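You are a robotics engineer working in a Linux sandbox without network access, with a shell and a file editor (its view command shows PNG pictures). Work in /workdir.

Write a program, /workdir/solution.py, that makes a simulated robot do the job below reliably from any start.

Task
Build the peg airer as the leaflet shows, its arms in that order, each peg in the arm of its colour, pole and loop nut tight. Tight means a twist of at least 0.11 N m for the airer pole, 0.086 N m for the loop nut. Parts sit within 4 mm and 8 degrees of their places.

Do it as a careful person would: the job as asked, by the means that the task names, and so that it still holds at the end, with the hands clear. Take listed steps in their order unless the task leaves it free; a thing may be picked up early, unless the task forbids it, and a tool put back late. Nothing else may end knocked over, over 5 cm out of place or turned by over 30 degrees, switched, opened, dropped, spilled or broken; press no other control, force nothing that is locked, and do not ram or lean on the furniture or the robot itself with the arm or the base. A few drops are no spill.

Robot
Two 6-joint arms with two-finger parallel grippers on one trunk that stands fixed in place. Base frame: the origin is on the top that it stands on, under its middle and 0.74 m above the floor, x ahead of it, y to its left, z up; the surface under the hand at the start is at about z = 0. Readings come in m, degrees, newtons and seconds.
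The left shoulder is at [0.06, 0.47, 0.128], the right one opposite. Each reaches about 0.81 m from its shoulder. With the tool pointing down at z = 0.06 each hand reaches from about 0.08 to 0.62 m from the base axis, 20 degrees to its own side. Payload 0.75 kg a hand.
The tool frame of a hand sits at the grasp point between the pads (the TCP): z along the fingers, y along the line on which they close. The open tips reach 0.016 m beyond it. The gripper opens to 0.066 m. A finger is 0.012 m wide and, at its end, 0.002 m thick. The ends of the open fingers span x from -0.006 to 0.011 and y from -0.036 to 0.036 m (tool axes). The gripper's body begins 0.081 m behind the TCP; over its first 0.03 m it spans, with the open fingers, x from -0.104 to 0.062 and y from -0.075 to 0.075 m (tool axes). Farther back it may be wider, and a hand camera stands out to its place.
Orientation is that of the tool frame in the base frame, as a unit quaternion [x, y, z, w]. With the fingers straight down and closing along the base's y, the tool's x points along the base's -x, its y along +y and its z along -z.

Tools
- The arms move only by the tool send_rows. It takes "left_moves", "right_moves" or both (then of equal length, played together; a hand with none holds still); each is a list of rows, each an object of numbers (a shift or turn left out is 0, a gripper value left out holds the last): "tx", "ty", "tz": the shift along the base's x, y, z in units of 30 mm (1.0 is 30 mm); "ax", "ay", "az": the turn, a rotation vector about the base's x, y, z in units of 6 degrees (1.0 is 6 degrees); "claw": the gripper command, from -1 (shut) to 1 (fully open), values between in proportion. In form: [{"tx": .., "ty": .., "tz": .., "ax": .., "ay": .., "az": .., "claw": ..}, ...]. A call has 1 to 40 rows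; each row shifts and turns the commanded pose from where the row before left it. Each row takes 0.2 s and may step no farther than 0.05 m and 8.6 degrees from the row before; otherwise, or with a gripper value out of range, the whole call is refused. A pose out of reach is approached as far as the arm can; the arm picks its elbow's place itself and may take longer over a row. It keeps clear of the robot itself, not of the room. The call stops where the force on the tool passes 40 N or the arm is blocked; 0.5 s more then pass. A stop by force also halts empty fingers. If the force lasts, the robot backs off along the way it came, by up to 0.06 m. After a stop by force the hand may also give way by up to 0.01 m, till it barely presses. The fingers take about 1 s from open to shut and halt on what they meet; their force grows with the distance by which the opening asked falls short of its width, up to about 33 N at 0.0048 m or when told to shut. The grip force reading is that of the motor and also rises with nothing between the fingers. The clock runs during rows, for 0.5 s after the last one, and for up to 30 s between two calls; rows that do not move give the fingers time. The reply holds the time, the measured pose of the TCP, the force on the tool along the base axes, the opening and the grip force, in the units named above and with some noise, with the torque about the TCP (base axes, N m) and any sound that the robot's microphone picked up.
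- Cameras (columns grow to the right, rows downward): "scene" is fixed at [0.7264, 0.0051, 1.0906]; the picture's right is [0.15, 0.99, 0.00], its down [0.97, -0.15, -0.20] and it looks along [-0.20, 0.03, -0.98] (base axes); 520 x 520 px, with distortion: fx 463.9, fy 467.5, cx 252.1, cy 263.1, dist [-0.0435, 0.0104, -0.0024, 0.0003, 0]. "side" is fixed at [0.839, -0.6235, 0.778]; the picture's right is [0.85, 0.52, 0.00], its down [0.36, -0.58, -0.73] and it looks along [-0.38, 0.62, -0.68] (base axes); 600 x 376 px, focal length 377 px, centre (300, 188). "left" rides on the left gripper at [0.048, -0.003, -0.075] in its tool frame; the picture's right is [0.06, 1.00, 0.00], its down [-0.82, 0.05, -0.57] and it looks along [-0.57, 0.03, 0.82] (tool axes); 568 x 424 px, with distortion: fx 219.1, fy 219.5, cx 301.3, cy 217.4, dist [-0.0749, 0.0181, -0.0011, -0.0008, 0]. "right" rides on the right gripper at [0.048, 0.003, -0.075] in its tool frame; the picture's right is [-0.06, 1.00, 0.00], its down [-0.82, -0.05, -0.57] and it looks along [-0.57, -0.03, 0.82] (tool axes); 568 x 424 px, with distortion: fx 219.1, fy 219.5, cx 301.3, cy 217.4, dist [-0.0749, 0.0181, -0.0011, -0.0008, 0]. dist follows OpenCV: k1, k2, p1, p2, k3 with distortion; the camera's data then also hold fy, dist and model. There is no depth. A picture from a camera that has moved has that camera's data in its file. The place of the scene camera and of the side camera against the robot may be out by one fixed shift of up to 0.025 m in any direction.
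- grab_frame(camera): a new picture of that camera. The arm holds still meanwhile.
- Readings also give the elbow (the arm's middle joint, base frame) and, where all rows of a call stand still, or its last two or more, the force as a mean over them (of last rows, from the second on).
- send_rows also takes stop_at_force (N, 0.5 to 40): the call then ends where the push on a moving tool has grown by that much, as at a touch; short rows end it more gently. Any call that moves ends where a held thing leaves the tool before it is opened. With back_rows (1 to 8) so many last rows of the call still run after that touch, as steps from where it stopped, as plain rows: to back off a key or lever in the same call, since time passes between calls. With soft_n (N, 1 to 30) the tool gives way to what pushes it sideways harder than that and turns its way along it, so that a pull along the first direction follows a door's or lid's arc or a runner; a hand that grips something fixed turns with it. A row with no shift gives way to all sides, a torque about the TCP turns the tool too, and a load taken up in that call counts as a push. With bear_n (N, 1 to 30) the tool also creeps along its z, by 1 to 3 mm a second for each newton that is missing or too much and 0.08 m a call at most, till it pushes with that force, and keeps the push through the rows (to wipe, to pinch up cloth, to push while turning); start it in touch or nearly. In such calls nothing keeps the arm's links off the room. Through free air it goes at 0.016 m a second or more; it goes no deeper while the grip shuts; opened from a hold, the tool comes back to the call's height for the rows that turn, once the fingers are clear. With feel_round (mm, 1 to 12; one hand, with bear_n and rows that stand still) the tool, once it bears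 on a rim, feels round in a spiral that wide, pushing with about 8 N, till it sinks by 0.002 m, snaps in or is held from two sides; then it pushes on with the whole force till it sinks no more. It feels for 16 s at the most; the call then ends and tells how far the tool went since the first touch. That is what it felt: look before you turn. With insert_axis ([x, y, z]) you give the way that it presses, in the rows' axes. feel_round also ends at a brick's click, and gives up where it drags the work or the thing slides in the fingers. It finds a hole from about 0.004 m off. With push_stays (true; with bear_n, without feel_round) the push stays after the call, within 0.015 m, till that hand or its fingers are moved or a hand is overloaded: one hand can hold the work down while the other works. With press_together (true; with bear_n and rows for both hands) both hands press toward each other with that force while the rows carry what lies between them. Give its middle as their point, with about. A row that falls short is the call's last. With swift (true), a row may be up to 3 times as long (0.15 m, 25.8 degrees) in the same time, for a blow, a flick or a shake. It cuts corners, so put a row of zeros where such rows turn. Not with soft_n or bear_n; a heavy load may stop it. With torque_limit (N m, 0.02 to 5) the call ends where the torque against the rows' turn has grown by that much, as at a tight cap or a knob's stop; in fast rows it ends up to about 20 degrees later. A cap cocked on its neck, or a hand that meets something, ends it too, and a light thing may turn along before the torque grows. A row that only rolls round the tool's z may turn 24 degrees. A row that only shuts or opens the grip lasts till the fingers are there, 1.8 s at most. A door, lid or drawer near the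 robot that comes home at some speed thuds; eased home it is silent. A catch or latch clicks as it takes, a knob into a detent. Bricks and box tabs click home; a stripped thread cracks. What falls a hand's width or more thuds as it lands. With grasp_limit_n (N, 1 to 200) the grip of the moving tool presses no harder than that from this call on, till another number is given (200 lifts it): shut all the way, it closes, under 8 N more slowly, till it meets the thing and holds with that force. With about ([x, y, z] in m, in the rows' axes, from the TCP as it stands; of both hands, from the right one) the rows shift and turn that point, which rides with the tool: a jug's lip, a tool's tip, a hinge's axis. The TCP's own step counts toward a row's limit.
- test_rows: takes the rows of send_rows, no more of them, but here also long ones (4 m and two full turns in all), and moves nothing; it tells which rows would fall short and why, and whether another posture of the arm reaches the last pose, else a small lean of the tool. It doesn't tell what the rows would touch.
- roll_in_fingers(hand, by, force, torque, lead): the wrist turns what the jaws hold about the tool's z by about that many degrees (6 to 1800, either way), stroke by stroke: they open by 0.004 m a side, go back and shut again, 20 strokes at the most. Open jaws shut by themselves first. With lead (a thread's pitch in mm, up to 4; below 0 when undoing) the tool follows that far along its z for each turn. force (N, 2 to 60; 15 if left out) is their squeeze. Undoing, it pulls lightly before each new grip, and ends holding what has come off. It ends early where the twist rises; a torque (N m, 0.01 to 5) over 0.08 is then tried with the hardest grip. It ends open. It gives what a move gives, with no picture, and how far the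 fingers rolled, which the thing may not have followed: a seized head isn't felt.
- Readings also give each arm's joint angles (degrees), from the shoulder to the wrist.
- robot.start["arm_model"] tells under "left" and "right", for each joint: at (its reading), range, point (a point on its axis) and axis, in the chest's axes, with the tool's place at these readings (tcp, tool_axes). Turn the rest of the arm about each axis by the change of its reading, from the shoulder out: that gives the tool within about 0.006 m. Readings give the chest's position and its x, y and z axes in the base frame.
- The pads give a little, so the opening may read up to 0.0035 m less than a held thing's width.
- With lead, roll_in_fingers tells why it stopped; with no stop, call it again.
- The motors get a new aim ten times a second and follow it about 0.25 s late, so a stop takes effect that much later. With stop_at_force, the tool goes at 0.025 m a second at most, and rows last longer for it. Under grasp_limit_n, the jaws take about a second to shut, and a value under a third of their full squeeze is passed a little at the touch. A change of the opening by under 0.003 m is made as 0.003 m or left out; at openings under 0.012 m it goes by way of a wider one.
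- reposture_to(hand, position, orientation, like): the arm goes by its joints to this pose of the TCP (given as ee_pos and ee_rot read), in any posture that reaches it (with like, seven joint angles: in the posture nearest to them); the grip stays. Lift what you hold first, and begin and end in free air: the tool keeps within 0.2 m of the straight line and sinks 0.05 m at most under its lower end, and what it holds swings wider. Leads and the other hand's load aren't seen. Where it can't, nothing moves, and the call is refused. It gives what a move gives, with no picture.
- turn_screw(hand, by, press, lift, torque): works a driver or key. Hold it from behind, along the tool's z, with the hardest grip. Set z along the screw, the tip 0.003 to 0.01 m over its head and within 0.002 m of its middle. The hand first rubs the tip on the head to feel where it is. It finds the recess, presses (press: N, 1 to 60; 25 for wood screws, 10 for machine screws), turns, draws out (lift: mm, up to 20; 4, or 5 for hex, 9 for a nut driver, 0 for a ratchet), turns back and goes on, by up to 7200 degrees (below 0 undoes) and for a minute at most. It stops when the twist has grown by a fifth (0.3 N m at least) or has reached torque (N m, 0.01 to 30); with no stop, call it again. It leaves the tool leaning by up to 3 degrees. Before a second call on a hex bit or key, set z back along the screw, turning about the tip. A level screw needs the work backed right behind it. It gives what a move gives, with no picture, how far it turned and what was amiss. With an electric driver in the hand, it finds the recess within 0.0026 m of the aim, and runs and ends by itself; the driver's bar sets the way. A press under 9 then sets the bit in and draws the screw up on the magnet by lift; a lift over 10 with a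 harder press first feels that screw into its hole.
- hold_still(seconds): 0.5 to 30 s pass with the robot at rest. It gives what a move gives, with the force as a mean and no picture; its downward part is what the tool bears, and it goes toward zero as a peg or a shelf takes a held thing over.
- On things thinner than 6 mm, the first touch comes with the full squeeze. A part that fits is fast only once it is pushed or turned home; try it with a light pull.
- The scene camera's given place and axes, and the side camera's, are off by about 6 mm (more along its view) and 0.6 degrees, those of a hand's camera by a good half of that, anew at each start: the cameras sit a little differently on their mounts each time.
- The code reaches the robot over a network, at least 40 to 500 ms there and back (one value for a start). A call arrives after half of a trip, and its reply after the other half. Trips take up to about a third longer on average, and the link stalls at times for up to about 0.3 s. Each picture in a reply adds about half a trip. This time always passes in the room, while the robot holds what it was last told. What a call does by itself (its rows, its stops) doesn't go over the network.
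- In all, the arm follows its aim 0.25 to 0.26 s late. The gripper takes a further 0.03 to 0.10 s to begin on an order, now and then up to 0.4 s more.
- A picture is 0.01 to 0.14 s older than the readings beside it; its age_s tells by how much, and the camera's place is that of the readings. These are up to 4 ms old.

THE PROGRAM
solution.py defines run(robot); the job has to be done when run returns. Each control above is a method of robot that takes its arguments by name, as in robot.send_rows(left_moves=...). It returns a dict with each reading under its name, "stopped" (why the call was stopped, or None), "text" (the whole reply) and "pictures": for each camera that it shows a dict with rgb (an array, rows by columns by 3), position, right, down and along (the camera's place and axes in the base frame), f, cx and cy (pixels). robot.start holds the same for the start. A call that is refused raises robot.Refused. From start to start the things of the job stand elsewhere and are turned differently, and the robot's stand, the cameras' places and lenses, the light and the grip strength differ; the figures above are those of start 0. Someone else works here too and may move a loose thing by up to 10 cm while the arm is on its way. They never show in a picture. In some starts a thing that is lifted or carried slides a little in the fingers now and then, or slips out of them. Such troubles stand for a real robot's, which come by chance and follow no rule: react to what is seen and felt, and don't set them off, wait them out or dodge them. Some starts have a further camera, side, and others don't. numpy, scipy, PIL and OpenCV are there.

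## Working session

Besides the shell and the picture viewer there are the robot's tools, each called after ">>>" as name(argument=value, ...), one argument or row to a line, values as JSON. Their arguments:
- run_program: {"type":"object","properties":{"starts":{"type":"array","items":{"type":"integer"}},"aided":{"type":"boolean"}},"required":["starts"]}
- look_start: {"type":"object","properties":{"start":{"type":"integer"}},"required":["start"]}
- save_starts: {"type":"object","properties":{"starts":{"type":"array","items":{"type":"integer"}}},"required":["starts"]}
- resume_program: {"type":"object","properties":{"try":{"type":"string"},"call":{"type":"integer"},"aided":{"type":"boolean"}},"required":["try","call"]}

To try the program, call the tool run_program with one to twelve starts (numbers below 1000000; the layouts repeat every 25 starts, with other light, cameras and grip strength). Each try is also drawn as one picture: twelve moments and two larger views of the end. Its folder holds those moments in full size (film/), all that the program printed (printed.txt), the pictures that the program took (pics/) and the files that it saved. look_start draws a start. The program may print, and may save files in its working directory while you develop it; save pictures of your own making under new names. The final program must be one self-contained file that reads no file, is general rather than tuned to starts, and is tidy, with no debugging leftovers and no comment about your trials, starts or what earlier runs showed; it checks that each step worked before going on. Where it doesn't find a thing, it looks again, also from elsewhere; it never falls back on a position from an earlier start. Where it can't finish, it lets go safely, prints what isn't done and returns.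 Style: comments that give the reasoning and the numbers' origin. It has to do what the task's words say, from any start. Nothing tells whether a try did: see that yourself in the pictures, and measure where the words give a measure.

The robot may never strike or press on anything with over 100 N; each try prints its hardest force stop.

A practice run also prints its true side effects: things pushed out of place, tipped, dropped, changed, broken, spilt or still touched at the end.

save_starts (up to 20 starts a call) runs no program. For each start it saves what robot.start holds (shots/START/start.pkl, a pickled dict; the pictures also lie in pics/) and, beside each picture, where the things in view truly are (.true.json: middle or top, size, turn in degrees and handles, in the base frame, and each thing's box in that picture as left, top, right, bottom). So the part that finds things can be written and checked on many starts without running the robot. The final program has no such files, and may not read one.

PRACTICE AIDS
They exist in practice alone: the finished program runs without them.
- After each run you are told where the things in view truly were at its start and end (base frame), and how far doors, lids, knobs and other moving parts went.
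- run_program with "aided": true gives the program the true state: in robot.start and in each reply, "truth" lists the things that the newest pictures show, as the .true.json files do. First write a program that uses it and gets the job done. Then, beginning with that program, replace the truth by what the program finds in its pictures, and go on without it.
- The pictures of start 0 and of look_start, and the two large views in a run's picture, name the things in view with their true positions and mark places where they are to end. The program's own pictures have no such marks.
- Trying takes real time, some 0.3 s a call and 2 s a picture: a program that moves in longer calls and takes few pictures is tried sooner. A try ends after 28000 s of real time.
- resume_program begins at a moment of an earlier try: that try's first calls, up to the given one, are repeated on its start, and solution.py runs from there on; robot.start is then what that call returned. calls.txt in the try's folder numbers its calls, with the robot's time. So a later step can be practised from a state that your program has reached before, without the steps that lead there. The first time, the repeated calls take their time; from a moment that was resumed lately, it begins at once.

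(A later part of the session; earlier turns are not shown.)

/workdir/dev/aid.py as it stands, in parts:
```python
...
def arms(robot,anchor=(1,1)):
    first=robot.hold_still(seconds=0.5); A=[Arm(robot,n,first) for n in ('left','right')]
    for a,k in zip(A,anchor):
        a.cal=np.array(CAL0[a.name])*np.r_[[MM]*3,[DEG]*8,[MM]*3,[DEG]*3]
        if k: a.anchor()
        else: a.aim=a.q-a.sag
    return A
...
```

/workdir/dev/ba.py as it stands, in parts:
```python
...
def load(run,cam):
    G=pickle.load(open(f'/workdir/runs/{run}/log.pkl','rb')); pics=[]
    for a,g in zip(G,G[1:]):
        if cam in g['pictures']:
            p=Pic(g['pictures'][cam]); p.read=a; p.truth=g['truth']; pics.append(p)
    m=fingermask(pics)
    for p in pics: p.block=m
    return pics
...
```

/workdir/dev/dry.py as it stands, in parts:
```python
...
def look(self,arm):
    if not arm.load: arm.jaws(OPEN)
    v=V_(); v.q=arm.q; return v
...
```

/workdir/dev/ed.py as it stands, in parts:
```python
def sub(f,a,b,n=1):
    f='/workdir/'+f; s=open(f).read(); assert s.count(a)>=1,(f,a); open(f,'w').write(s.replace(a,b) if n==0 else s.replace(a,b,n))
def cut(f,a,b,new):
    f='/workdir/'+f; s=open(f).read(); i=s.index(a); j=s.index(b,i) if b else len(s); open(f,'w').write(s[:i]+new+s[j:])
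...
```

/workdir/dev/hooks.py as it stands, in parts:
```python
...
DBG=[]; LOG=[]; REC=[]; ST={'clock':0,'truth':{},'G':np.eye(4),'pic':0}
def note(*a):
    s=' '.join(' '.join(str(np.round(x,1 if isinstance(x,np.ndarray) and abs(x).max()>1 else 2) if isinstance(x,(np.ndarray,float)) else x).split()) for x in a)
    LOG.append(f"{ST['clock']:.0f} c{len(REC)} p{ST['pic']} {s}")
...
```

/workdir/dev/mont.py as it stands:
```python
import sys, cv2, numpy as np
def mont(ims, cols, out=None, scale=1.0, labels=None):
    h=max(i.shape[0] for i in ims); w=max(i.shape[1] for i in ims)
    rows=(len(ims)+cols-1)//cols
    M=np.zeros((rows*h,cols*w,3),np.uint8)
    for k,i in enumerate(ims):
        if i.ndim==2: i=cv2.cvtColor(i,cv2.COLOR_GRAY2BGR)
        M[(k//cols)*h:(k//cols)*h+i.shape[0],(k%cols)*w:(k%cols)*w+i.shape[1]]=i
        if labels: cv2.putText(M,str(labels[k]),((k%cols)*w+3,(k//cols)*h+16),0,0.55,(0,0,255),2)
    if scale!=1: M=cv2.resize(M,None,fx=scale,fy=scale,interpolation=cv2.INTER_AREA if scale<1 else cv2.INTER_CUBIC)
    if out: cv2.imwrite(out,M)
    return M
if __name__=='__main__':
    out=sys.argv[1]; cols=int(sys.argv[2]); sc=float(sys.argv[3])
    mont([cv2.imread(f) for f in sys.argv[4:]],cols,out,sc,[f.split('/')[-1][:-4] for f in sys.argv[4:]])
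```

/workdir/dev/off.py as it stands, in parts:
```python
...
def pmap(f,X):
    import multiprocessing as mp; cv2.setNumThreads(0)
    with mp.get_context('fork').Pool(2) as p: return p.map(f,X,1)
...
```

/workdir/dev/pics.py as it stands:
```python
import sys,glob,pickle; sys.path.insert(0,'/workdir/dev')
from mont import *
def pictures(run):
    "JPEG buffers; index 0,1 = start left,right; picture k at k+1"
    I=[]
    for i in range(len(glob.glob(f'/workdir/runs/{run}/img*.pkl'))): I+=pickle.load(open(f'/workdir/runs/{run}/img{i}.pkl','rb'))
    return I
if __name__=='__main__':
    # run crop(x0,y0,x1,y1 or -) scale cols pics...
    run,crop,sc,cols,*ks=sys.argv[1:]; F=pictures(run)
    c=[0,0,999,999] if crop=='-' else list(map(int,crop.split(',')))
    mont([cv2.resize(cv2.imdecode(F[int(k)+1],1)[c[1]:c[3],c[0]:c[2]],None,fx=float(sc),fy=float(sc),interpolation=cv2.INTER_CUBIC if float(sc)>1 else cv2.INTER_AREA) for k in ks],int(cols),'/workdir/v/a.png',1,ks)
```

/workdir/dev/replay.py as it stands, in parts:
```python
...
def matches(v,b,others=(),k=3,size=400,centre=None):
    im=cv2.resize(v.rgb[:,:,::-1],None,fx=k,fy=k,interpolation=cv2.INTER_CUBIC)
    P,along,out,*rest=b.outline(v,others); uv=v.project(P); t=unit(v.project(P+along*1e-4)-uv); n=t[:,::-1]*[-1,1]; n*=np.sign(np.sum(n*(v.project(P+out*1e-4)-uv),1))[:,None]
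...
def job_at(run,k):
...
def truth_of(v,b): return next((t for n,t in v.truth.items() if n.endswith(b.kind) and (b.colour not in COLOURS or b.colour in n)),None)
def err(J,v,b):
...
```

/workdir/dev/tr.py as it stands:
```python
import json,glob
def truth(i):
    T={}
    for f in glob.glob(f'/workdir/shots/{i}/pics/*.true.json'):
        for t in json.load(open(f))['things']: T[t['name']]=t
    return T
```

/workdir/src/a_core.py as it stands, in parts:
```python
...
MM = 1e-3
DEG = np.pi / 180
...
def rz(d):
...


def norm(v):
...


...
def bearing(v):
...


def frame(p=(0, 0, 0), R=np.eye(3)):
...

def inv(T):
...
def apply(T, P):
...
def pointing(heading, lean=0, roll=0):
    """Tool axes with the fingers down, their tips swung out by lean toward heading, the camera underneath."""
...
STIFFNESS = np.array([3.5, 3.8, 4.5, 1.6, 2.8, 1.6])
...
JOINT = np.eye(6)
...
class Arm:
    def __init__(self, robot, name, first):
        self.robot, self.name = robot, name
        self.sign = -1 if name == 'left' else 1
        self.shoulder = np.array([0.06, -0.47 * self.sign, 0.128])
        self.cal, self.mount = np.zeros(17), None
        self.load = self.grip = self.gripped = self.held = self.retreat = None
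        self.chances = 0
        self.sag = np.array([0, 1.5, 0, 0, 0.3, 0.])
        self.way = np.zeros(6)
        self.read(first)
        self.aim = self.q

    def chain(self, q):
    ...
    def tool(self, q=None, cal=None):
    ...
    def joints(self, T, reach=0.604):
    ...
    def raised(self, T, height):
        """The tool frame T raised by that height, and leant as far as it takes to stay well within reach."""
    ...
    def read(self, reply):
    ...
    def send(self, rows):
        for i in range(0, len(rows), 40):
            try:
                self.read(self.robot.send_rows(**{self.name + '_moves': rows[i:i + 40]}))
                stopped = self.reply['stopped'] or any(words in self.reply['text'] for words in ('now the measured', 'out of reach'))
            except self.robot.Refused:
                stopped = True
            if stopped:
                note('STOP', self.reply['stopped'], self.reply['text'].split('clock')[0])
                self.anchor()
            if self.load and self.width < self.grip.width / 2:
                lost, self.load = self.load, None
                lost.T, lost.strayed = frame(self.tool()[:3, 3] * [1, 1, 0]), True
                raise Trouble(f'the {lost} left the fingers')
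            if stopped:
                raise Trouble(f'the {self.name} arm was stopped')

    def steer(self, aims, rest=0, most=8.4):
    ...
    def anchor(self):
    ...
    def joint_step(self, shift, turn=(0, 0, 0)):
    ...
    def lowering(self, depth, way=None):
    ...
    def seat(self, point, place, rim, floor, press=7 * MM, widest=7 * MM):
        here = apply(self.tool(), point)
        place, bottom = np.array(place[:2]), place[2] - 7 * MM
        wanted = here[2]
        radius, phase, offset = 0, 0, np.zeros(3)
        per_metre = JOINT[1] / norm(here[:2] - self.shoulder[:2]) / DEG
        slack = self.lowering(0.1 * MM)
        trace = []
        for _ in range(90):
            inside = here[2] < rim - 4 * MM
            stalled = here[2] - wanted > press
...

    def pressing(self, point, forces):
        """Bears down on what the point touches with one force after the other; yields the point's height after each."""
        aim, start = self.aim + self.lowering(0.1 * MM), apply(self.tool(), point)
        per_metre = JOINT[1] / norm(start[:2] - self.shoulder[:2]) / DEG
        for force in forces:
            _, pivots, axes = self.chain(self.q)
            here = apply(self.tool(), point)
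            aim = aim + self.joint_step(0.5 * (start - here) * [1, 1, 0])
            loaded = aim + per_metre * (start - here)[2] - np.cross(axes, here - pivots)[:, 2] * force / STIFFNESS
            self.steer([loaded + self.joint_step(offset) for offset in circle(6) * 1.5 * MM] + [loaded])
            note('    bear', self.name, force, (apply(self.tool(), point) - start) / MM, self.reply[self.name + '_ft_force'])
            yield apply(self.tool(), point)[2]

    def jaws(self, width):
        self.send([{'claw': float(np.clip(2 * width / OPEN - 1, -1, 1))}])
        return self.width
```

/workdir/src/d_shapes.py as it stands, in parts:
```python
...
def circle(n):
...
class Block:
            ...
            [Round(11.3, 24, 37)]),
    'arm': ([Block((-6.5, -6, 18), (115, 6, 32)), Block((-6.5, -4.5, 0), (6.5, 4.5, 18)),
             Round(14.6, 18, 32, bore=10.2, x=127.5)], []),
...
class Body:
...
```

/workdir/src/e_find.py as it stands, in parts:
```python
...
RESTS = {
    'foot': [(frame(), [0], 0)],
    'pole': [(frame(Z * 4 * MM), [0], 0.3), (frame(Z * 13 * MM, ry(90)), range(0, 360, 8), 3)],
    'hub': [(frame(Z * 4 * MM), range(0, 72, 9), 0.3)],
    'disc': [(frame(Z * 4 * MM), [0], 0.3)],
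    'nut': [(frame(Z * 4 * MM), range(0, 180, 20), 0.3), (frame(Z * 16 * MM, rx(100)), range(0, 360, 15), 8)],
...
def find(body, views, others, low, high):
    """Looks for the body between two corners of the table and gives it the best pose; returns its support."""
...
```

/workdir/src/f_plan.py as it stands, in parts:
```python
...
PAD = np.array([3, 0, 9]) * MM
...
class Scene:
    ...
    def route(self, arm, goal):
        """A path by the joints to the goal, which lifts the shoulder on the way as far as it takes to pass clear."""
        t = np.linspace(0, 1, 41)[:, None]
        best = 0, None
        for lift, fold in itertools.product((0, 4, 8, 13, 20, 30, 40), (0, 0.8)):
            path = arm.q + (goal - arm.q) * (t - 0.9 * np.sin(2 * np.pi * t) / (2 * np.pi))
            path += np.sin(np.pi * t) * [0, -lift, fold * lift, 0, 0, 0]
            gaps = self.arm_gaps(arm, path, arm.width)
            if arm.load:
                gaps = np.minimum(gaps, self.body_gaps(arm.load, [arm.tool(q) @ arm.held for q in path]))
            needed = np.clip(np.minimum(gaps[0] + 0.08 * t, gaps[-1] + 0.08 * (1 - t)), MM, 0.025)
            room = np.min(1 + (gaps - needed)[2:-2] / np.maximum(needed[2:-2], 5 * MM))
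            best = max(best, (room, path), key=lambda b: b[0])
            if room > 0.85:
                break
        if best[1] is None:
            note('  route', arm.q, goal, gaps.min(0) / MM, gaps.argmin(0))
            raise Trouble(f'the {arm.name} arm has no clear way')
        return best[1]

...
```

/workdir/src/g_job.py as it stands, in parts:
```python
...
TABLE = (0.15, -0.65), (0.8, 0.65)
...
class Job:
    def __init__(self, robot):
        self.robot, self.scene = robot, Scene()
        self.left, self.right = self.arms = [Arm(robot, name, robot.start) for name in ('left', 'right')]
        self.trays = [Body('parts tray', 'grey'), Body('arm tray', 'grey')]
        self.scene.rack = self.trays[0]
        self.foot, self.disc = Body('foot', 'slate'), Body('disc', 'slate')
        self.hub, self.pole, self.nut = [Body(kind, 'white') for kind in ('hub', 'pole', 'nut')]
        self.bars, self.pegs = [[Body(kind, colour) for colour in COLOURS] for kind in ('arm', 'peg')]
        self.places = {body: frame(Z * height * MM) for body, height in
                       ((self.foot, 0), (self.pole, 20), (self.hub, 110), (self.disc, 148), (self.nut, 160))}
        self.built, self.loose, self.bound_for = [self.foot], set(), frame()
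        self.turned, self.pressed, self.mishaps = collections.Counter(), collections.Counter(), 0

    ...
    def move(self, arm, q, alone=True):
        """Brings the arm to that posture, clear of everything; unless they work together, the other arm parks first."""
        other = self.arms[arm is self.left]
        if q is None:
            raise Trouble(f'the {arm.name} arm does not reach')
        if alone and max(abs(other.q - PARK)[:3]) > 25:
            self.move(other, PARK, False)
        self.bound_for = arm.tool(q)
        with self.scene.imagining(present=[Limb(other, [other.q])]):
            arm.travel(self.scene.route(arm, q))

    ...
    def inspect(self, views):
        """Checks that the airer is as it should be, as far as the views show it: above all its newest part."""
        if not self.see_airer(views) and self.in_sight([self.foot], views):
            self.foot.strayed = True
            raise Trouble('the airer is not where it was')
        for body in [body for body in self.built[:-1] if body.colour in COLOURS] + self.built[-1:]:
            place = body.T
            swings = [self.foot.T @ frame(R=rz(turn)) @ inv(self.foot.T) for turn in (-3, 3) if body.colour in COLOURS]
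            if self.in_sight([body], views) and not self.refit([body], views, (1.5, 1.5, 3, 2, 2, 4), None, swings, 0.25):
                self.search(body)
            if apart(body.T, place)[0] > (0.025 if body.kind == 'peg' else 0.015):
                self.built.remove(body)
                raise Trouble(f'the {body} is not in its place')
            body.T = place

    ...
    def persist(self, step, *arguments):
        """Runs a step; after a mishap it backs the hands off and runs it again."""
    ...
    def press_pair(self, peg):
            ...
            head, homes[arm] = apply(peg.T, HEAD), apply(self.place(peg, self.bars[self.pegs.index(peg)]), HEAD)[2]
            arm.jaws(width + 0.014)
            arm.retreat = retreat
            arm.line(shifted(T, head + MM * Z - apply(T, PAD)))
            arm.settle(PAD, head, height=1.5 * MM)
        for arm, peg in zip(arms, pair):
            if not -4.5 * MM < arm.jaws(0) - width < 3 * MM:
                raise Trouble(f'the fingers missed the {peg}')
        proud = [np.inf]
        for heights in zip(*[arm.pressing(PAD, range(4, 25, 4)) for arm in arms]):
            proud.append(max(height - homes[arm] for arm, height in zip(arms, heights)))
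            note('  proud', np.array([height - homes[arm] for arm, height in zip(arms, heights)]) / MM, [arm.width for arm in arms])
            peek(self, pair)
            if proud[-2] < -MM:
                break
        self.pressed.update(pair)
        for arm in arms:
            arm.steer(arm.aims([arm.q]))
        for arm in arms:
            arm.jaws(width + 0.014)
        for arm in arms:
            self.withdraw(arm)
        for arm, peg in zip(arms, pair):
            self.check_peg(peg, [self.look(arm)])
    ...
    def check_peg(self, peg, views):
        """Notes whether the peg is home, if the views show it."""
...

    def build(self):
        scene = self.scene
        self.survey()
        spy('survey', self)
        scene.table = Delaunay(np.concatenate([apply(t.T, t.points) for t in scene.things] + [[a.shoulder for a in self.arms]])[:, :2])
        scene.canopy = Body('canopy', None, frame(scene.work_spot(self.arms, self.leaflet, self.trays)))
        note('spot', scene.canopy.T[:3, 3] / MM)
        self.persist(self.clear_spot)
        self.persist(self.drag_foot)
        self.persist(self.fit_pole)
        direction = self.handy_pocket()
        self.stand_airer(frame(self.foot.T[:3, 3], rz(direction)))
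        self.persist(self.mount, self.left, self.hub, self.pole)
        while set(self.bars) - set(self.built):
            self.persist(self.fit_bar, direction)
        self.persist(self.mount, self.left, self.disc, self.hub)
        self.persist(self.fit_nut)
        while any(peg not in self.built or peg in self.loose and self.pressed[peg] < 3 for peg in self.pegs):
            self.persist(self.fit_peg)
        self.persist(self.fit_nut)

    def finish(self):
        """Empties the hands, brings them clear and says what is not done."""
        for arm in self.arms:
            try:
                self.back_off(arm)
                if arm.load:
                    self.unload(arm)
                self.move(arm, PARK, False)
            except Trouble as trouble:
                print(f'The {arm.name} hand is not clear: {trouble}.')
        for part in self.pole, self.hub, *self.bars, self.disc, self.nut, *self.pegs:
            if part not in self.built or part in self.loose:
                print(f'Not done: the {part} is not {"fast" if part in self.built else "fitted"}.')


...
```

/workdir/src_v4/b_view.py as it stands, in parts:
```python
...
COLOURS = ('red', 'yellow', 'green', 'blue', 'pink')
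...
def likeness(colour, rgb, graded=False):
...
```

```bash
cd /workdir && cat dev/ed.py && python3 - <<'E'
exec(open('/workdir/dev/ed.py').read())
sub(A,"""                self.anchor()
            if self.load and""","""                for arm in self, self.other:
                    arm.read(self.reply)
                    arm.anchor()
            if self.load and""")
sub(A,"self.load = self.grip = self.gripped = self.held = self.retreat = None","self.other = self.load = self.grip = self.gripped = self.held = self.retreat = None")
sub(G,"        self.trays = [Body(","        self.left.other, self.right.other = self.right, self.left\n        self.trays = [Body(")
sub(G,"        other = self.arms[arm is self.left]\n","        other = arm.other\n")
sub(F,"""            path += np.sin(np.pi * t) * [0, -lift, fold * lift, 0, 0, 0]
""","""            path += np.sin(np.pi * t) * [0, -lift, np.clip(135 - path[20, 2], 0, fold * lift), 0, 0, 0]
""")
sub(D,"Block((-6.5, -6, 18), (115, 6, 32))","Block((-6.5, -5.75, 18), (115, 5.75, 32))")
sub(A,"place[2] - 7 * MM","place[2] - 10 * MM")
cut(A,"    def pressing(","    def jaws(",'''    def pressing(self, point):
        """A function that bears down with a given force on what the point touches, and returns the point's height."""
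        aim, start = self.aim + self.lowering(0.1 * MM), apply(self.tool(), point)
        per_metre = JOINT[1] / norm(start[:2] - self.shoulder[:2]) / DEG

        def bear(force):
            _, pivots, axes = self.chain(self.q)
            here = apply(self.tool(), point)
            aim[:] += self.joint_step(0.5 * (start - here) * [1, 1, 0])
            loaded = aim + per_metre * (start - here)[2] - np.cross(axes, here - pivots)[:, 2] * force / STIFFNESS
            self.steer([loaded + self.joint_step(offset) for offset in circle(6) * 1.5 * MM] + [loaded])
            note('    bear', self.name, force, (apply(self.tool(), point) - start) / MM, self.reply[self.name + '_ft_force'])
            return apply(self.tool(), point)[2]
        return bear

''')
cut(G,"        proud = [np.inf]\n","        self.pressed.update(pair)",'''        bear, proud = [arm.pressing(PAD) for arm in arms], np.full(2, np.inf)
        for force in range(4, 25, 4):
            before, proud = proud, np.array([bear[k](force - 5 * (proud[k] < -2 * MM)) - homes[arms[k]] for k in (0, 1)])
            note('  proud', proud / MM, [arm.width for arm in arms])
            if max(before + proud) < -2.5 * MM:
                break
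''')
E
grep -n "self.places\[body\] = frame" -B3 -A18 src/g_job.py | head -40; python3 - <<'E'
import pickle
first,R=pickle.load(open('/workdir/runs/039_start127/rec.pkl','rb'))
p=0
for c,(n,k,r) in enumerate(R):
    if n=='grab_frame':
        p+=1
        if p in (92,93,94,95,176,181): print(p,c,[(t['name'],t['yaw']) for t in r['truth'] if t['name'] in('loop nut','red airer arm','airer foot','airer hub')])
for c in range(726,738): print(c,R[c][2]['left_joint angles'],R[c][2]['left_gripper_width'],R[c][2]['left_moment'][2]) if 'left_moment' in R[c][2] else 0
E
```

```text
def sub(f,a,b,n=1):
    f='/workdir/'+f; s=open(f).read(); assert s.count(a)>=1,(f,a); open(f,'w').write(s.replace(a,b) if n==0 else s.replace(a,b,n))
def cut(f,a,b,new):
    f='/workdir/'+f; s=open(f).read(); i=s.index(a); j=s.index(b,i) if b else len(s); open(f,'w').write(s[:i]+new+s[j:])
A,B,C,D,E,F,G=['src/'+n+'.py' for n in ('a_core','b_view','c_calib','d_shapes','e_find','f_plan','g_job')]
511-                centres.append(apply(arm.tool(), PAD * Z) - axis)
512-            note('  stroke', arm.width / MM, np.mean(centres, 0) / MM, torques[-len(centres):], self.turned[body])
513-            arm.jaws(grip.width + 0.022)
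514:            self.places[body] = frame(self.places[body][:3, 3], rz(bearing((inv(self.foot.T) @ arm.tool())[:3, 0])))
515-            self.stand_airer(self.foot.T)
516-            if tight():
517-                break
518-            if len(turns) > 3:
519-                swing = np.exp(-1j * DEG * np.array(turns))
520-                middle = np.linalg.lstsq(np.c_[swing ** 0, swing], np.array(centres) @ [1, 1j, 0], rcond=None)[0][0]
521-                axis[:2] += np.clip([0.6 * middle.real, 0.6 * middle.imag], -2 * MM, 2 * MM)
522-            arm.roll(-stroke, arm.lowering(-4 * MM, 0))
523-        if not tight() or self.turned[body] < least:
524-            raise Trouble(f'the {body} does not screw down')
525-        self.loose.discard(body)
526-        self.withdraw(arm)
527-        self.inspect([self.look(arm)])
528-
529-    def turn_hub(self, bar, by):
530-        """Pushes the bar round clockwise with the shut fingers, 0.1 m from the pole."""
531-        arm, scene = self.right, self.scene
532-        start = bearing(bar.T[:3, 0])
92 608 [('airer foot', 108.0), ('airer hub', -2.0), ('red airer arm', -20.0), ('loop nut', -68.0)]
93 610 [('airer foot', 108.0), ('airer hub', -2.0), ('red airer arm', -20.0), ('loop nut', -68.0)]
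94 738 [('airer foot', 104.0), ('airer hub', -6.0), ('red airer arm', -25.0), ('loop nut', -73.0)]
95 740 [('airer foot', 104.0), ('airer hub', -6.0), ('red airer arm', -25.0), ('loop nut', -73.0)]
176 1083 [('airer foot', 104.0), ('airer hub', -6.0), ('red airer arm', -24.0), ('loop nut', -73.0)]
181 1140 [('airer foot', 93.0), ('airer hub', -17.0), ('red airer arm', -36.0), ('loop nut', -83.0)]
726 [51.3, 39.3, 0.0, 39.6, 1.5, 102.1, 90.3] 0.0485 0.01
727 [51.3, 38.8, 0.0, 39.7, 1.5, 101.9, 90.3] 0.0485 -0.01
728 [51.4, 38.7, 0.0, 39.7, 1.5, 101.9, 90.3] 0.0244 -0.02
729 [51.4, 39.1, 0.0, 39.1, 1.6, 102.5, 43.1] 0.0244 0.04
730 [51.3, 39.1, 0.0, 39.1, 1.5, 102.5, -4.9] 0.0244 0.0
731 [51.0, 39.1, 0.0, 39.1, 1.0, 102.5, -52.3] 0.0244 0.27
732 [50.9, 39.2, 0.0, 39.1, 0.8, 102.4, -67.3] 0.0237 0.25
733 [50.7, 39.2, 0.0, 39.1, 0.9, 102.4, -81.2] 0.0244 0.58
734 [51.3, 39.3, 0.0, 39.5, 1.5, 102.1, -83.5] 0.0477 0.0
735 [51.3, 39.2, 0.0, 39.3, 1.4, 102.2, -83.5] 0.0477 0.0
736 [51.3, 32.9, 0.0, 36.9, 1.4, 100.4, -82.7] 0.0477 -0.04
737 [51.3, 32.8, 0.0, 36.9, 1.3, 100.5, -82.7] 0.0655 -0.03
```

```bash
cd /workdir && grep -h proud runs/039_start127/log.txt | tail -3; python3 dev/pics.py 039_start127 - 1 2 93 94 176 181; grep -h "stroke" runs/039_start146/log.txt | tail -15 | cut -c1-120
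```

```text
1818 c1057 p165 proud [-0. -2.7] [0.0244, 0.0244]
1823 c1061 p167 proud [-3.9 -4.6] [0.0244, 0.0244]
1828 c1065 p169 proud [-4.5 -5.6] [0.0244, 0.0244]
571 c285 p56 stroke 21.0 [-0.3 -0.2 1.3] [0.07, 0.06, 0.07, 0.14, 0.31, 0.18, 0.31, 0.34] 1131.54
1168 c650 p105 stroke 23.2 [-0.26 0.12 -0.75] [0.01, 0.0] 85.5
1180 c658 p105 stroke 23.2 [-0.3 -0.4 -1.3] [0.05, 0.03, 0.04, 0.0] 265.5
1191 c665 p105 stroke 23.2 [ 0.1 -0.5 -2.2] [0.02, 0.03, 0.06, 0.05] 445.5
1202 c672 p105 stroke 23.2 [ 0.1 -0.1 -1.9] [0.04, 0.03, -0.01, 0.07] 625.5
1219 c684 p105 stroke 23.8 [ 0.1 -0.52 0.07] [0.09, 0.03, 0.04, 0.04] 805.5
1230 c691 p105 stroke 23.2 [ 0.2 -0.5 -3. ] [0.05, -0.02, -0.01, 0.05] 985.5
1248 c703 p105 stroke 24.0 [ 0.17 -0.17 -0.04] [0.03, 0.04, 0.08, 0.04] 1165.58
1260 c711 p105 stroke 24.6 [-0. 0.5 1.8] [0.02, 0.01, 0.05, 0.03] 1345.58
1274 c721 p105 stroke 23.4 [-0. -0.1 -3.1] [0.06, 0.05, 0.0, -0.01] 1525.58
1288 c730 p105 stroke 24.0 [ 0.2 0.1 -1.6] [0.03, 0.04, 0.03, 0.04] 1705.58
1301 c739 p105 stroke 24.6 [0.01 0.27 0.68] [0.04, 0.04, 0.0, 0.02] 1885.58
1314 c747 p105 stroke 24.6 [0. 0.3 1.3] [0.06, 0.04, -0.02, 0.05] 2065.58
1325 c754 p105 stroke 23.5 [ 2.6 2.5 -1.4] [0.07, 0.05, 0.2, 0.41] 2224.58
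1965 c1144 p192 stroke 27.7 [-0.5 -0.4 -5.5] [0.45, 0.3] 2254.58
```

View /workdir/v/a.png

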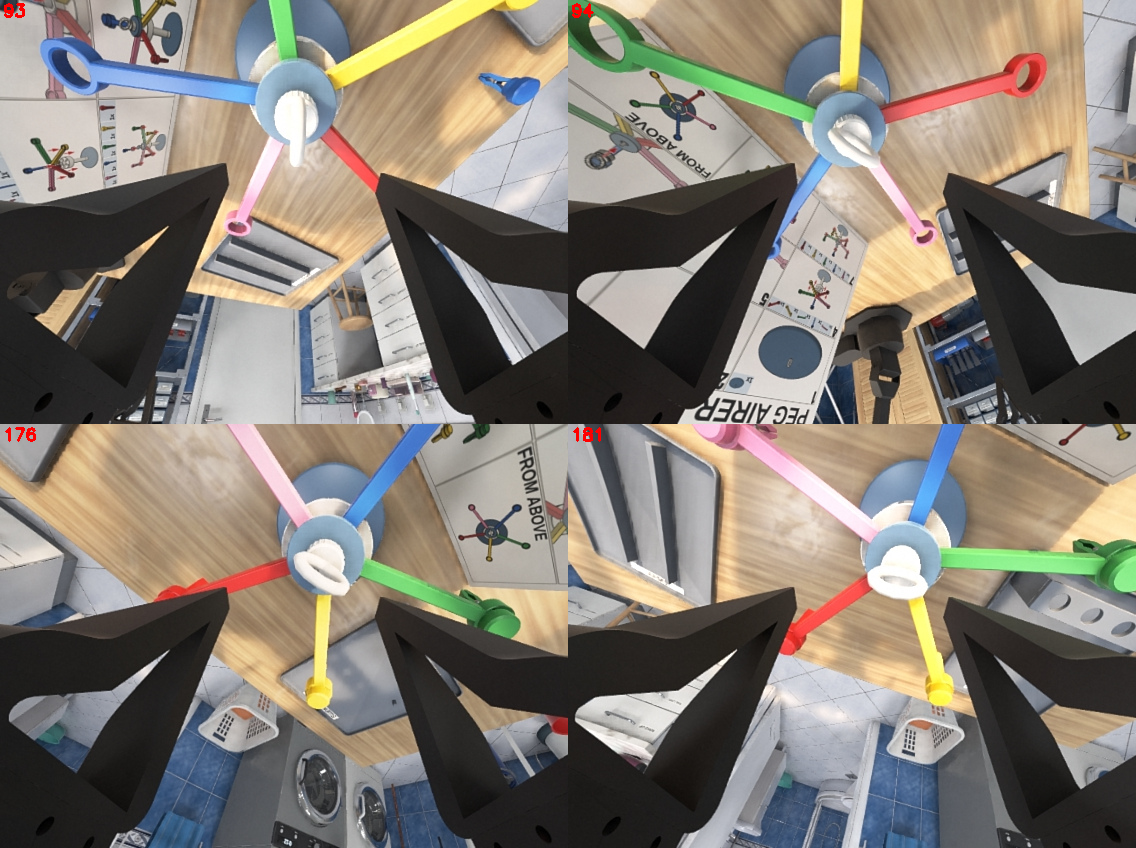

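```bash
cd /workdir && python3 - <<'E'
exec(open('/workdir/dev/ed.py').read())
sub(G,"""            swings = [self.foot.T @ frame(R=rz(turn)) @ inv(self.foot.T) for turn in (-3, 3) if body.colour in COLOURS]
""","""            turns = (-3, 3) if body.colour in COLOURS else (-60, -30, 30, 60, 90) if body is self.nut else ()
            swings = [self.foot.T @ frame(R=rz(turn)) @ inv(self.foot.T) for turn in turns]
""")
cut(G,"        while any(peg not in self.built or","    def finish(","""        while self.pegs_to_do():
            self.persist(self.fit_peg)
            if not self.pegs_to_do():
                self.persist(self.check_all)

""")
sub(G,"    def build(self):",'''    def pegs_to_do(self):
        return any(peg not in self.built or peg in self.loose and self.pressed[peg] < 3 for peg in self.pegs)

    def check_all(self):
        """Looks the whole airer over from above the nut, in three directions."""
        arm, views = self.left, []
        above = arm.joints(arm.raised(frame(self.nut.T[:3, 3], pointing(bearing(self.nut.T[:3, 3] - arm.shoulder))), 0.08))
        for roll in (-120, 0, 120):
            self.move(arm, None if above is None else above + JOINT[5] * roll)
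            views.append(self.look(arm))
        self.inspect(views)
        for peg in self.pegs:
            self.check_peg(peg, views)

    def build(self):''')
E
cat /tmp/t5.py; cat dev/off.py; for s in 104 105 112 115; do grep -c . runs/039_start$s/log.txt; grep "SCATTERED" runs/039_start$s/log.txt; done
```

```text
exec(open('/workdir/dev/replay.py').read())
note=lambda *a:0
def job(run):
    J,v=job_at(run,25); V=J.V; W=[J.leaflet]; out=[]; t0=time.time(); T={}; [T.update(w.truth) for w in V[1:25]]; v.truth=T
    for bodies, pictures, low, high in (([J.foot], V[1:25], (0.25, -0.25), (0.7, 0.25)),([J.trays[1], *J.bars], V[1:13], (0.25, -0.65), (0.78, 0)),([J.trays[0], J.hub, J.pole, J.nut, J.disc, *J.pegs],V[13:25], (0.22, 0), (0.78, 0.62))):
        for b in bodies:
            DBG.clear(); ok=find(b,pictures,W,low,high); W.append(b); e=err(J,v,b)
            if not ok or norm(e[0])>2.5 or abs(e[1]-e[2])>2 or len(DBG)>1: out.append(f'  {b} {ok} {e} {DBG}')
    return f'{run} {time.time()-t0:.0f}s\n'+'\n'.join(out)
print('\n'.join(pmap(job,sys.argv[1:])))
import os; os.environ['OMP_NUM_THREADS']=os.environ['OPENBLAS_NUM_THREADS']='1'
import sys,glob,time,json,itertools; sys.path.insert(0,'/workdir/dev'); os.chdir('/workdir')
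for _f in sorted(glob.glob('src/*.py'))+['dev/aid.py']: exec(compile(open(_f).read(),_f,'exec'))
from mont import mont
import tr
SC=np.r_[[MM]*3,[DEG]*8,[MM]*3,[DEG]*3]
def survey_runs(): return sorted([d[5:-8] for d in glob.glob('runs/02[7-9]_*/log.pkl')],key=lambda d:int(d.split('start')[1]))
def load(run):
    S,L=pickle.load(open(f'runs/{run}/log.pkl','rb')); A={n:Arm(None,n,S) for n in ('left','right')}; V=[]; T={t['name']:t for t in S['truth']}
    rd=lambda f:cv2.imread(f)[:,:,::-1]
    for n in A: View(A[n],dict(S['pictures'][n],rgb=rd(f'runs/{run}/pics/000_{n}.png')))
    F=[f for f in sorted(glob.glob(f'runs/{run}/pics/*.png')) if '000_' not in f.split('/')[-1]]
    for f,(n,r,g) in zip(F,L):
        A[n].read(r); v=View(A[n],dict(g['pictures'][n],rgb=rd(f))); v.truth={t['name']:t for t in g['truth']}; T.update(v.truth); V.append(v)
    return list(A.values()),V,T
def cached(run,redo=False):
    A,V,T=load(run); f=f'cache/{run}.pkl'
    if redo or not os.path.exists(f):
        P=calibrate(A,V); pickle.dump(([a.cal for a in A],P),open(f,'wb'))
    C,P=pickle.load(open(f,'rb'))
    for a,c in zip(A,C): a.cal=c
    for v in V: v.place()
    return A,V,T,P
def pmap(f,X):
    import multiprocessing as mp; cv2.setNumThreads(0)
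    with mp.get_context('fork').Pool(2) as p: return p.map(f,X,1)
def bodies_from(T):
    B={}
    for n,t in T.items():
        F=frame(t['centre'][:2]+[t['foot_top_z'][0]],rz(t['yaw'])); k=n.split()[-1]; c=n.split()[0]
        if t['tilt']>5 or k=='leaflet': continue
        if k=='tray': k=n[6:]; c='grey'; F=F@frame(R=rz(-90*(k=='parts tray')))
        if k=='arm': F=F@frame([-.068,0,0])
        if k=='hub': F=F@frame(R=rz(-18))
        B[n]=Body(k,{'foot':'slate','disc':'slate','hub':'white','nut':'white','pole':'white'}.get(k,c),F)
    return B
def rigid(P,Q):
    "2D rigid transform taking P to Q"
    p,q=P[:,:2].mean(0),Q[:,:2].mean(0); a=np.angle(np.sum(((Q[:,:2]-q)@[1,1j])*np.conj((P[:,:2]-p)@[1,1j]))); R=rz(a/DEG)
    return frame(np.r_[q,0]-R@np.r_[p,0],R)
def overlay(v,B,others=(),k=2,box=None):
    im=cv2.resize(v.rgb[:,:,::-1],None,fx=k,fy=k,interpolation=cv2.INTER_CUBIC)
    for b in B:
        for p in v.project(b.outline(v,others)[0]): cv2.circle(im,tuple(np.round(((p+.5)*k-.5)*16).astype(int).tolist()),14,(0,0,0),-1,cv2.LINE_AA,4)
    if box is not None: im=cv2.getRectSubPix(im,(box[1],box[1]),tuple(((v.project(box[0])+.5)*k).tolist()))
    return im
78
430 c170 p38 SCATTERED
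59
312 c149 p33 SCATTERED
46
295 c120 p31 SCATTERED
78
368 c164 p38 SCATTERED
```

```bash
cd /workdir && cat > /tmp/t6.py <<'E'
exec(open('/workdir/dev/replay.py').read())
note=lambda *a:0
SC={'039_start104':38,'039_start105':33,'039_start112':31,'039_start115':38}
def job(run):
    J,v=job_at(run,SC[run]+1); V=J.V[SC[run]+1:]; out=[]; t0=time.time(); T={}; [T.update(w.truth) for w in V]; v.truth=T
    B=[J.hub,J.nut,J.pole,J.disc,*J.pegs,*J.bars]
    moved=[b for b in B if not err(J,v,b) or norm(err(J,v,b)[0])>6]
    for b in moved: b.T=frame([2,0,0])
    for rep in range(2):
      for b in moved:
        if rep and b.colour!='white': continue
        arm=J.right if b.kind=='arm' else J.left
        DBG.clear(); ok=find(b,[w for w in V if w.arm is arm],J.scene.things,*TABLE); e=err(J,v,b)
        out.append(f"  {b} {ok} {'' if ok and e and norm(e[0])<4 and abs(e[1]-e[2])<5 else 'BAD'} {e} {truth_of(v,b) and truth_of(v,b)['centre'][2]} {DBG}")
    return f'{run} {len(V)} {time.time()-t0:.0f}s\n'+'\n'.join(out)
print('\n'.join(pmap(job,sys.argv[1:] or list(SC))))
E
python3 /tmp/t6.py
```

```text
039_start104 24 46s
  white nut False BAD ([1424.6, -361.1, -4.0], 0, 0) 0.029 [(0.6, 0.32), (0.59, 0.35), (0.57, 0.18), (0.44, 0.2), (0.42, 0.21), (0.42, 0.24)]
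  white pole True BAD ([-52.7, 27.6, -12.1], 100, 80) 0.028 [(0.43, 0.28), (0.42, 0.39), (0.38, 0.28), (0.69, 0.98), (0.68, 0.95), (0.57, 0.65)]
  red peg True BAD ([-0.9, -1.1, -0.2], 91, 83) 0.01 [(0.22, 0.19), (0.2, 0.22), (0.15, 0.14), (0.62, 0.95), (0.53, 0.49), (0.45, 0.37)]
  yellow peg True BAD ([-1.1, -0.2, 1.8], 90, 83) 0.01 [(0.22, 0.36), (0.21, 0.4), (0.2, 0.36), (0.43, 0.91), (0.43, 0.48), (0.37, 0.72)]
  red arm True  ([1.2, 1.3, -1.4], 85, 86) 0.022 [(0.46, 0.34), (0.42, 0.37), (0.4, 0.32), (0.42, 0.38), (0.4, 0.4), (0.39, 0.35), (0.54, 0.73), (0.5, 0.28), (0.48, 0.73), (0.52, 0.6), (0.5, 0.28), (0.47, 0.31), (0.44, 0.42), (0.43, 0.33), (0.42, 0.36)]
  yellow arm True  ([0.2, 1.0, 1.2], 0, 0) 0.022 [(0.62, 0.93), (0.49, 0.51), (0.48, 0.48)]
  green arm True  ([-0.1, -0.5, -1.0], 177, 180) 0.016 [(0.45, 0.67), (0.39, 0.33), (0.38, 0.34), (0.61, 0.78), (0.52, 0.48), (0.49, 0.39), (0.58, 0.44), (0.56, 0.62), (0.56, 0.56), (0.6, 0.48), (0.59, 0.49), (0.55, 0.59), (0.69, 0.87), (0.62, 0.43), (0.55, 0.37)]
  blue arm True  ([0.7, -0.5, 0.5], 88, 87) 0.023 [(0.44, 0.43), (0.43, 0.31), (0.4, 0.33), (0.46, 0.38), (0.44, 0.46), (0.43, 0.61), (0.51, 0.92), (0.45, 0.26), (0.44, 0.39)]
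  white nut True  ([-0.0, -1.0, -0.4], 0, 0) 0.029 [(0.54, 0.95), (0.37, 0.32)]
  white pole True BAD ([-52.7, 27.6, -12.1], 100, 80) 0.028 [(0.43, 0.28), (0.42, 0.39), (0.38, 0.29), (0.69, 0.98), (0.68, 0.95), (0.57, 0.65)]
039_start105 24 36s
  white nut True  ([0.3, -0.3, 0.2], 0, 0) 0.029 [(0.59, 0.36), (0.52, 0.24), (0.52, 0.87)]
  white pole True BAD ([-57.6, 20.6, -0.1], 89, 90) 0.015 [(0.37, 0.43), (0.29, 0.23), (0.26, 0.24), (0.69, 0.97), (0.69, 0.98), (0.53, 0.65)]
  slate disc True BAD ([-0.6, -0.3, -2.9], 0, 14) 0.012 [(0.69, 0.85), (0.49, 0.25), (0.44, 0.25)]
  red peg True  ([-0.8, -0.6, 0.3], 84, 82) 0.009 [(0.28, 0.06), (0.28, 0.28), (0.25, 0.04), (0.64, 0.91), (0.51, 0.48), (0.45, 0.9)]
  yellow peg True  ([-0.9, -1.1, 1.7], 86, 83) 0.009 [(0.26, 0.26), (0.24, 0.33), (0.24, 0.41), (0.59, 0.88), (0.51, 0.57), (0.47, 0.41)]
  red arm True  ([1.0, 0.2, -0.5], 10, 12) 0.011 [(0.49, 0.62), (0.46, 0.38), (0.43, 0.39), (0.57, 0.96), (0.48, 0.5), (0.46, 0.48)]
  yellow arm True  ([-0.6, 0.8, 0.6], 0, 0) 0.022 [(0.63, 0.9), (0.49, 0.45), (0.47, 0.41)]
  green arm True  ([1.0, -1.0, 0.2], 90, 90) 0.011 [(0.34, 0.47), (0.34, 0.41), (0.31, 0.33), (0.47, 0.43), (0.46, 0.55), (0.43, 0.36), (0.62, 0.95), (0.57, 0.94), (0.57, 0.41)]
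  blue arm True  ([-0.2, 0.5, -0.3], 90, 90) 0.031 [(0.45, 0.36), (0.44, 0.38), (0.43, 0.31), (0.39, 0.49), (0.38, 0.45), (0.36, 0.51), (0.47, 0.82), (0.43, 0.33), (0.41, 0.39)]
  white nut True  ([0.3, -0.3, 0.2], 0, 0) 0.029 [(0.52, 0.87)]
  white pole True BAD ([-57.6, 20.6, -0.1], 89, 90) 0.015 [(0.37, 0.43), (0.29, 0.23), (0.26, 0.24), (0.69, 0.97), (0.69, 0.98), (0.53, 0.65)]
039_start112 24 33s
  white nut True  ([-0.1, -0.1, 0.5], 67, 69) 0.025 [(0.76, 0.5), (0.59, 0.87), (0.49, 0.4)]
  white pole True  ([0.1, -0.7, -0.2], 0, 0) 0.08 [(0.44, 0.95), (0.29, 0.15)]
  yellow peg True  ([-0.5, -1.1, -0.5], 0, 0) 0.038 [(0.55, 0.94)]
  yellow arm True  ([0.5, 0.7, -0.8], 89, 90) 0.015 [(0.37, 0.44), (0.35, 0.35), (0.34, 0.3), (0.38, 0.46), (0.37, 0.35), (0.35, 0.39), (0.51, 0.38), (0.49, 0.54), (0.47, 0.8)]
  blue arm True BAD ([1.2, 1.9, -1.3], 95, 100) 0.025 [(0.53, 0.45), (0.52, 0.38), (0.52, 0.46), (0.56, 0.48), (0.55, 0.48), (0.53, 0.46), (0.55, 0.68), (0.52, 0.43), (0.5, 0.44), (0.59, 0.75), (0.52, 0.42), (0.51, 0.75), (0.53, 0.45), (0.53, 0.55), (0.53, 0.46)]
  pink arm True BAD ([88.6, -11.8, 0.7], 1, 0) 0.022 [(0.43, 0.64), (0.39, 0.33), (0.38, 0.27), (0.37, 0.47), (0.36, 0.64), (0.35, 0.96)]
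  white nut True  ([-0.1, -0.1, 0.5], 67, 69) 0.025 [(0.79, 0.54), (0.61, 0.98), (0.5, 0.41)]
  white pole True  ([0.1, -0.7, -0.2], 0, 0) 0.08 [(0.44, 0.95), (0.29, 0.15)]
039_start115 24 37s
  white hub False BAD ([1390.8, -170.5, -6.5], 0, 153) 0.025 [(0.43, 0.33)]
  red peg True  ([0.3, 0.1, 0.5], 88, 84) 0.01 [(0.22, 0.24), (0.16, 0.16), (0.16, 0.17), (0.62, 0.9), (0.51, 0.62), (0.46, 0.61)]
  yellow peg True  ([-0.5, -0.4, 1.7], 84, 82) 0.009 [(0.24, 0.23), (0.16, 0.12), (0.16, 0.12), (0.64, 0.96), (0.54, 0.43), (0.46, 0.37)]
  red arm True  ([1.6, 0.8, -0.9], 93, 90) 0.011 [(0.35, 0.36), (0.33, 0.37), (0.3, 0.41), (0.5, 0.38), (0.48, 0.35), (0.47, 0.49), (0.63, 0.72), (0.56, 0.45), (0.54, 0.33), (0.57, 0.57), (0.54, 0.44), (0.54, 0.33), (0.55, 0.46), (0.54, 0.37), (0.54, 0.35)]
  yellow arm True BAD ([2.4, -1.7, -7.2], 93, 137) 0.019 [(0.36, 0.59), (0.35, 0.38), (0.33, 0.2), (0.43, 0.68), (0.42, 0.41), (0.4, 0.3), (0.55, 0.44), (0.53, 0.47), (0.51, 0.63), (0.56, 0.72), (0.54, 0.44), (0.53, 0.67), (0.45, 0.68), (0.44, 0.32), (0.44, 0.45)]
  green arm True  ([0.6, 0.2, -0.5], 10, 9) 0.017 [(0.6, 0.68), (0.49, 0.36), (0.49, 0.35), (0.54, 0.84), (0.47, 0.46), (0.45, 0.4)]
  blue arm True  ([0.5, 0.1, 0.5], 92, 90) 0.03 [(0.48, 0.47), (0.44, 0.54), (0.43, 0.42), (0.41, 0.48), (0.39, 0.44), (0.38, 0.58), (0.42, 0.87), (0.4, 0.65), (0.4, 0.58)]
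  white hub False BAD ([1390.8, -170.5, -6.5], 0, 153) 0.025 [(0.43, 0.33)]
```

```bash
cd /workdir && grep -H "survey wrong" runs/03[5-9]*/log.txt | grep -v "\[\]" | cut -c1-200; python3 dev/pics.py 039_start112 - 1 2 2 3 9 10
```

```text
runs/038_start134/log.txt:117 c52 p24 survey wrong [('white pole', [293.0, 40.0, 11.0], np.float64(-0.02), [0.506, 0.387, 0.08])]
runs/039_start112/log.txt:113 c52 p24 survey wrong [('pink arm', [566.0, -391.0, 6.0], np.float64(1.0), [0.493, -0.307, 0.022])]
```

View /workdir/v/a.png

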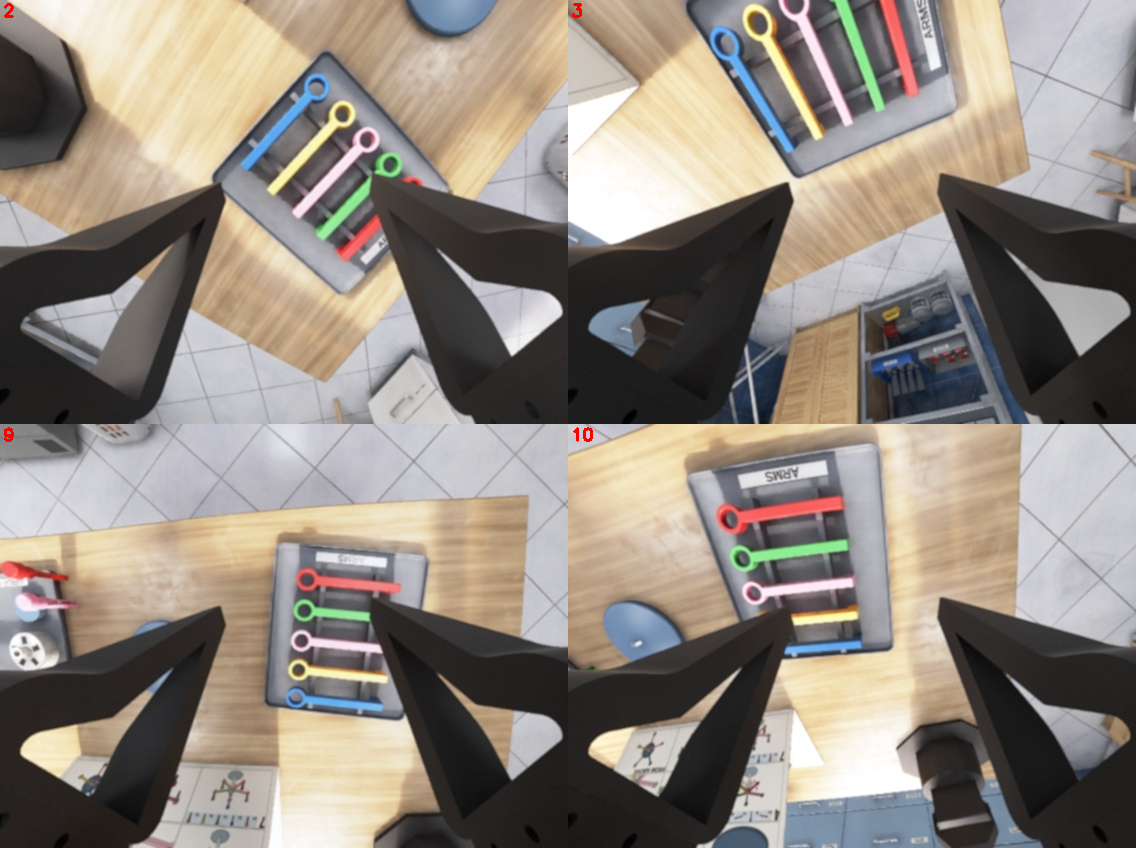

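```bash
cd /workdir && cat > /tmp/a.py <<'E'
exec(open('/workdir/dev/replay.py').read())
J,v=job_at('039_start112',25); V=J.V; b=J.B['pink arm']
b.T=frame([2,0,0]); R0=RESTS['arm']; RESTS['arm']=R0[:1]
find(b,V[1:13],J.scene.things,(0.25,-.65),(.78,0)); print(DBG,b.T[:3,3])
ims=[]
for k in (2,3,10):
    w=V[k]; print(w.gain); ims.append(np.vstack([matches(w,b,J.scene.things,3,400),cv2.cvtColor(np.uint8(255*likeness('pink',w.smooth*w.gain)),cv2.COLOR_GRAY2BGR)[:400,84:484]]))
cv2.imwrite('v/a.png',np.hstack(ims))
E
python3 /tmp/a.py
```

```text
[(0.41, 0.7), (0.38, 0.29), (0.38, 0.31)] [ 0.4757 -0.3774  0.0074]
[0.9878 1.0088 1.0221]
[0.996  1.009  1.0127]
[0.9861 1.0088 1.024 ]
```

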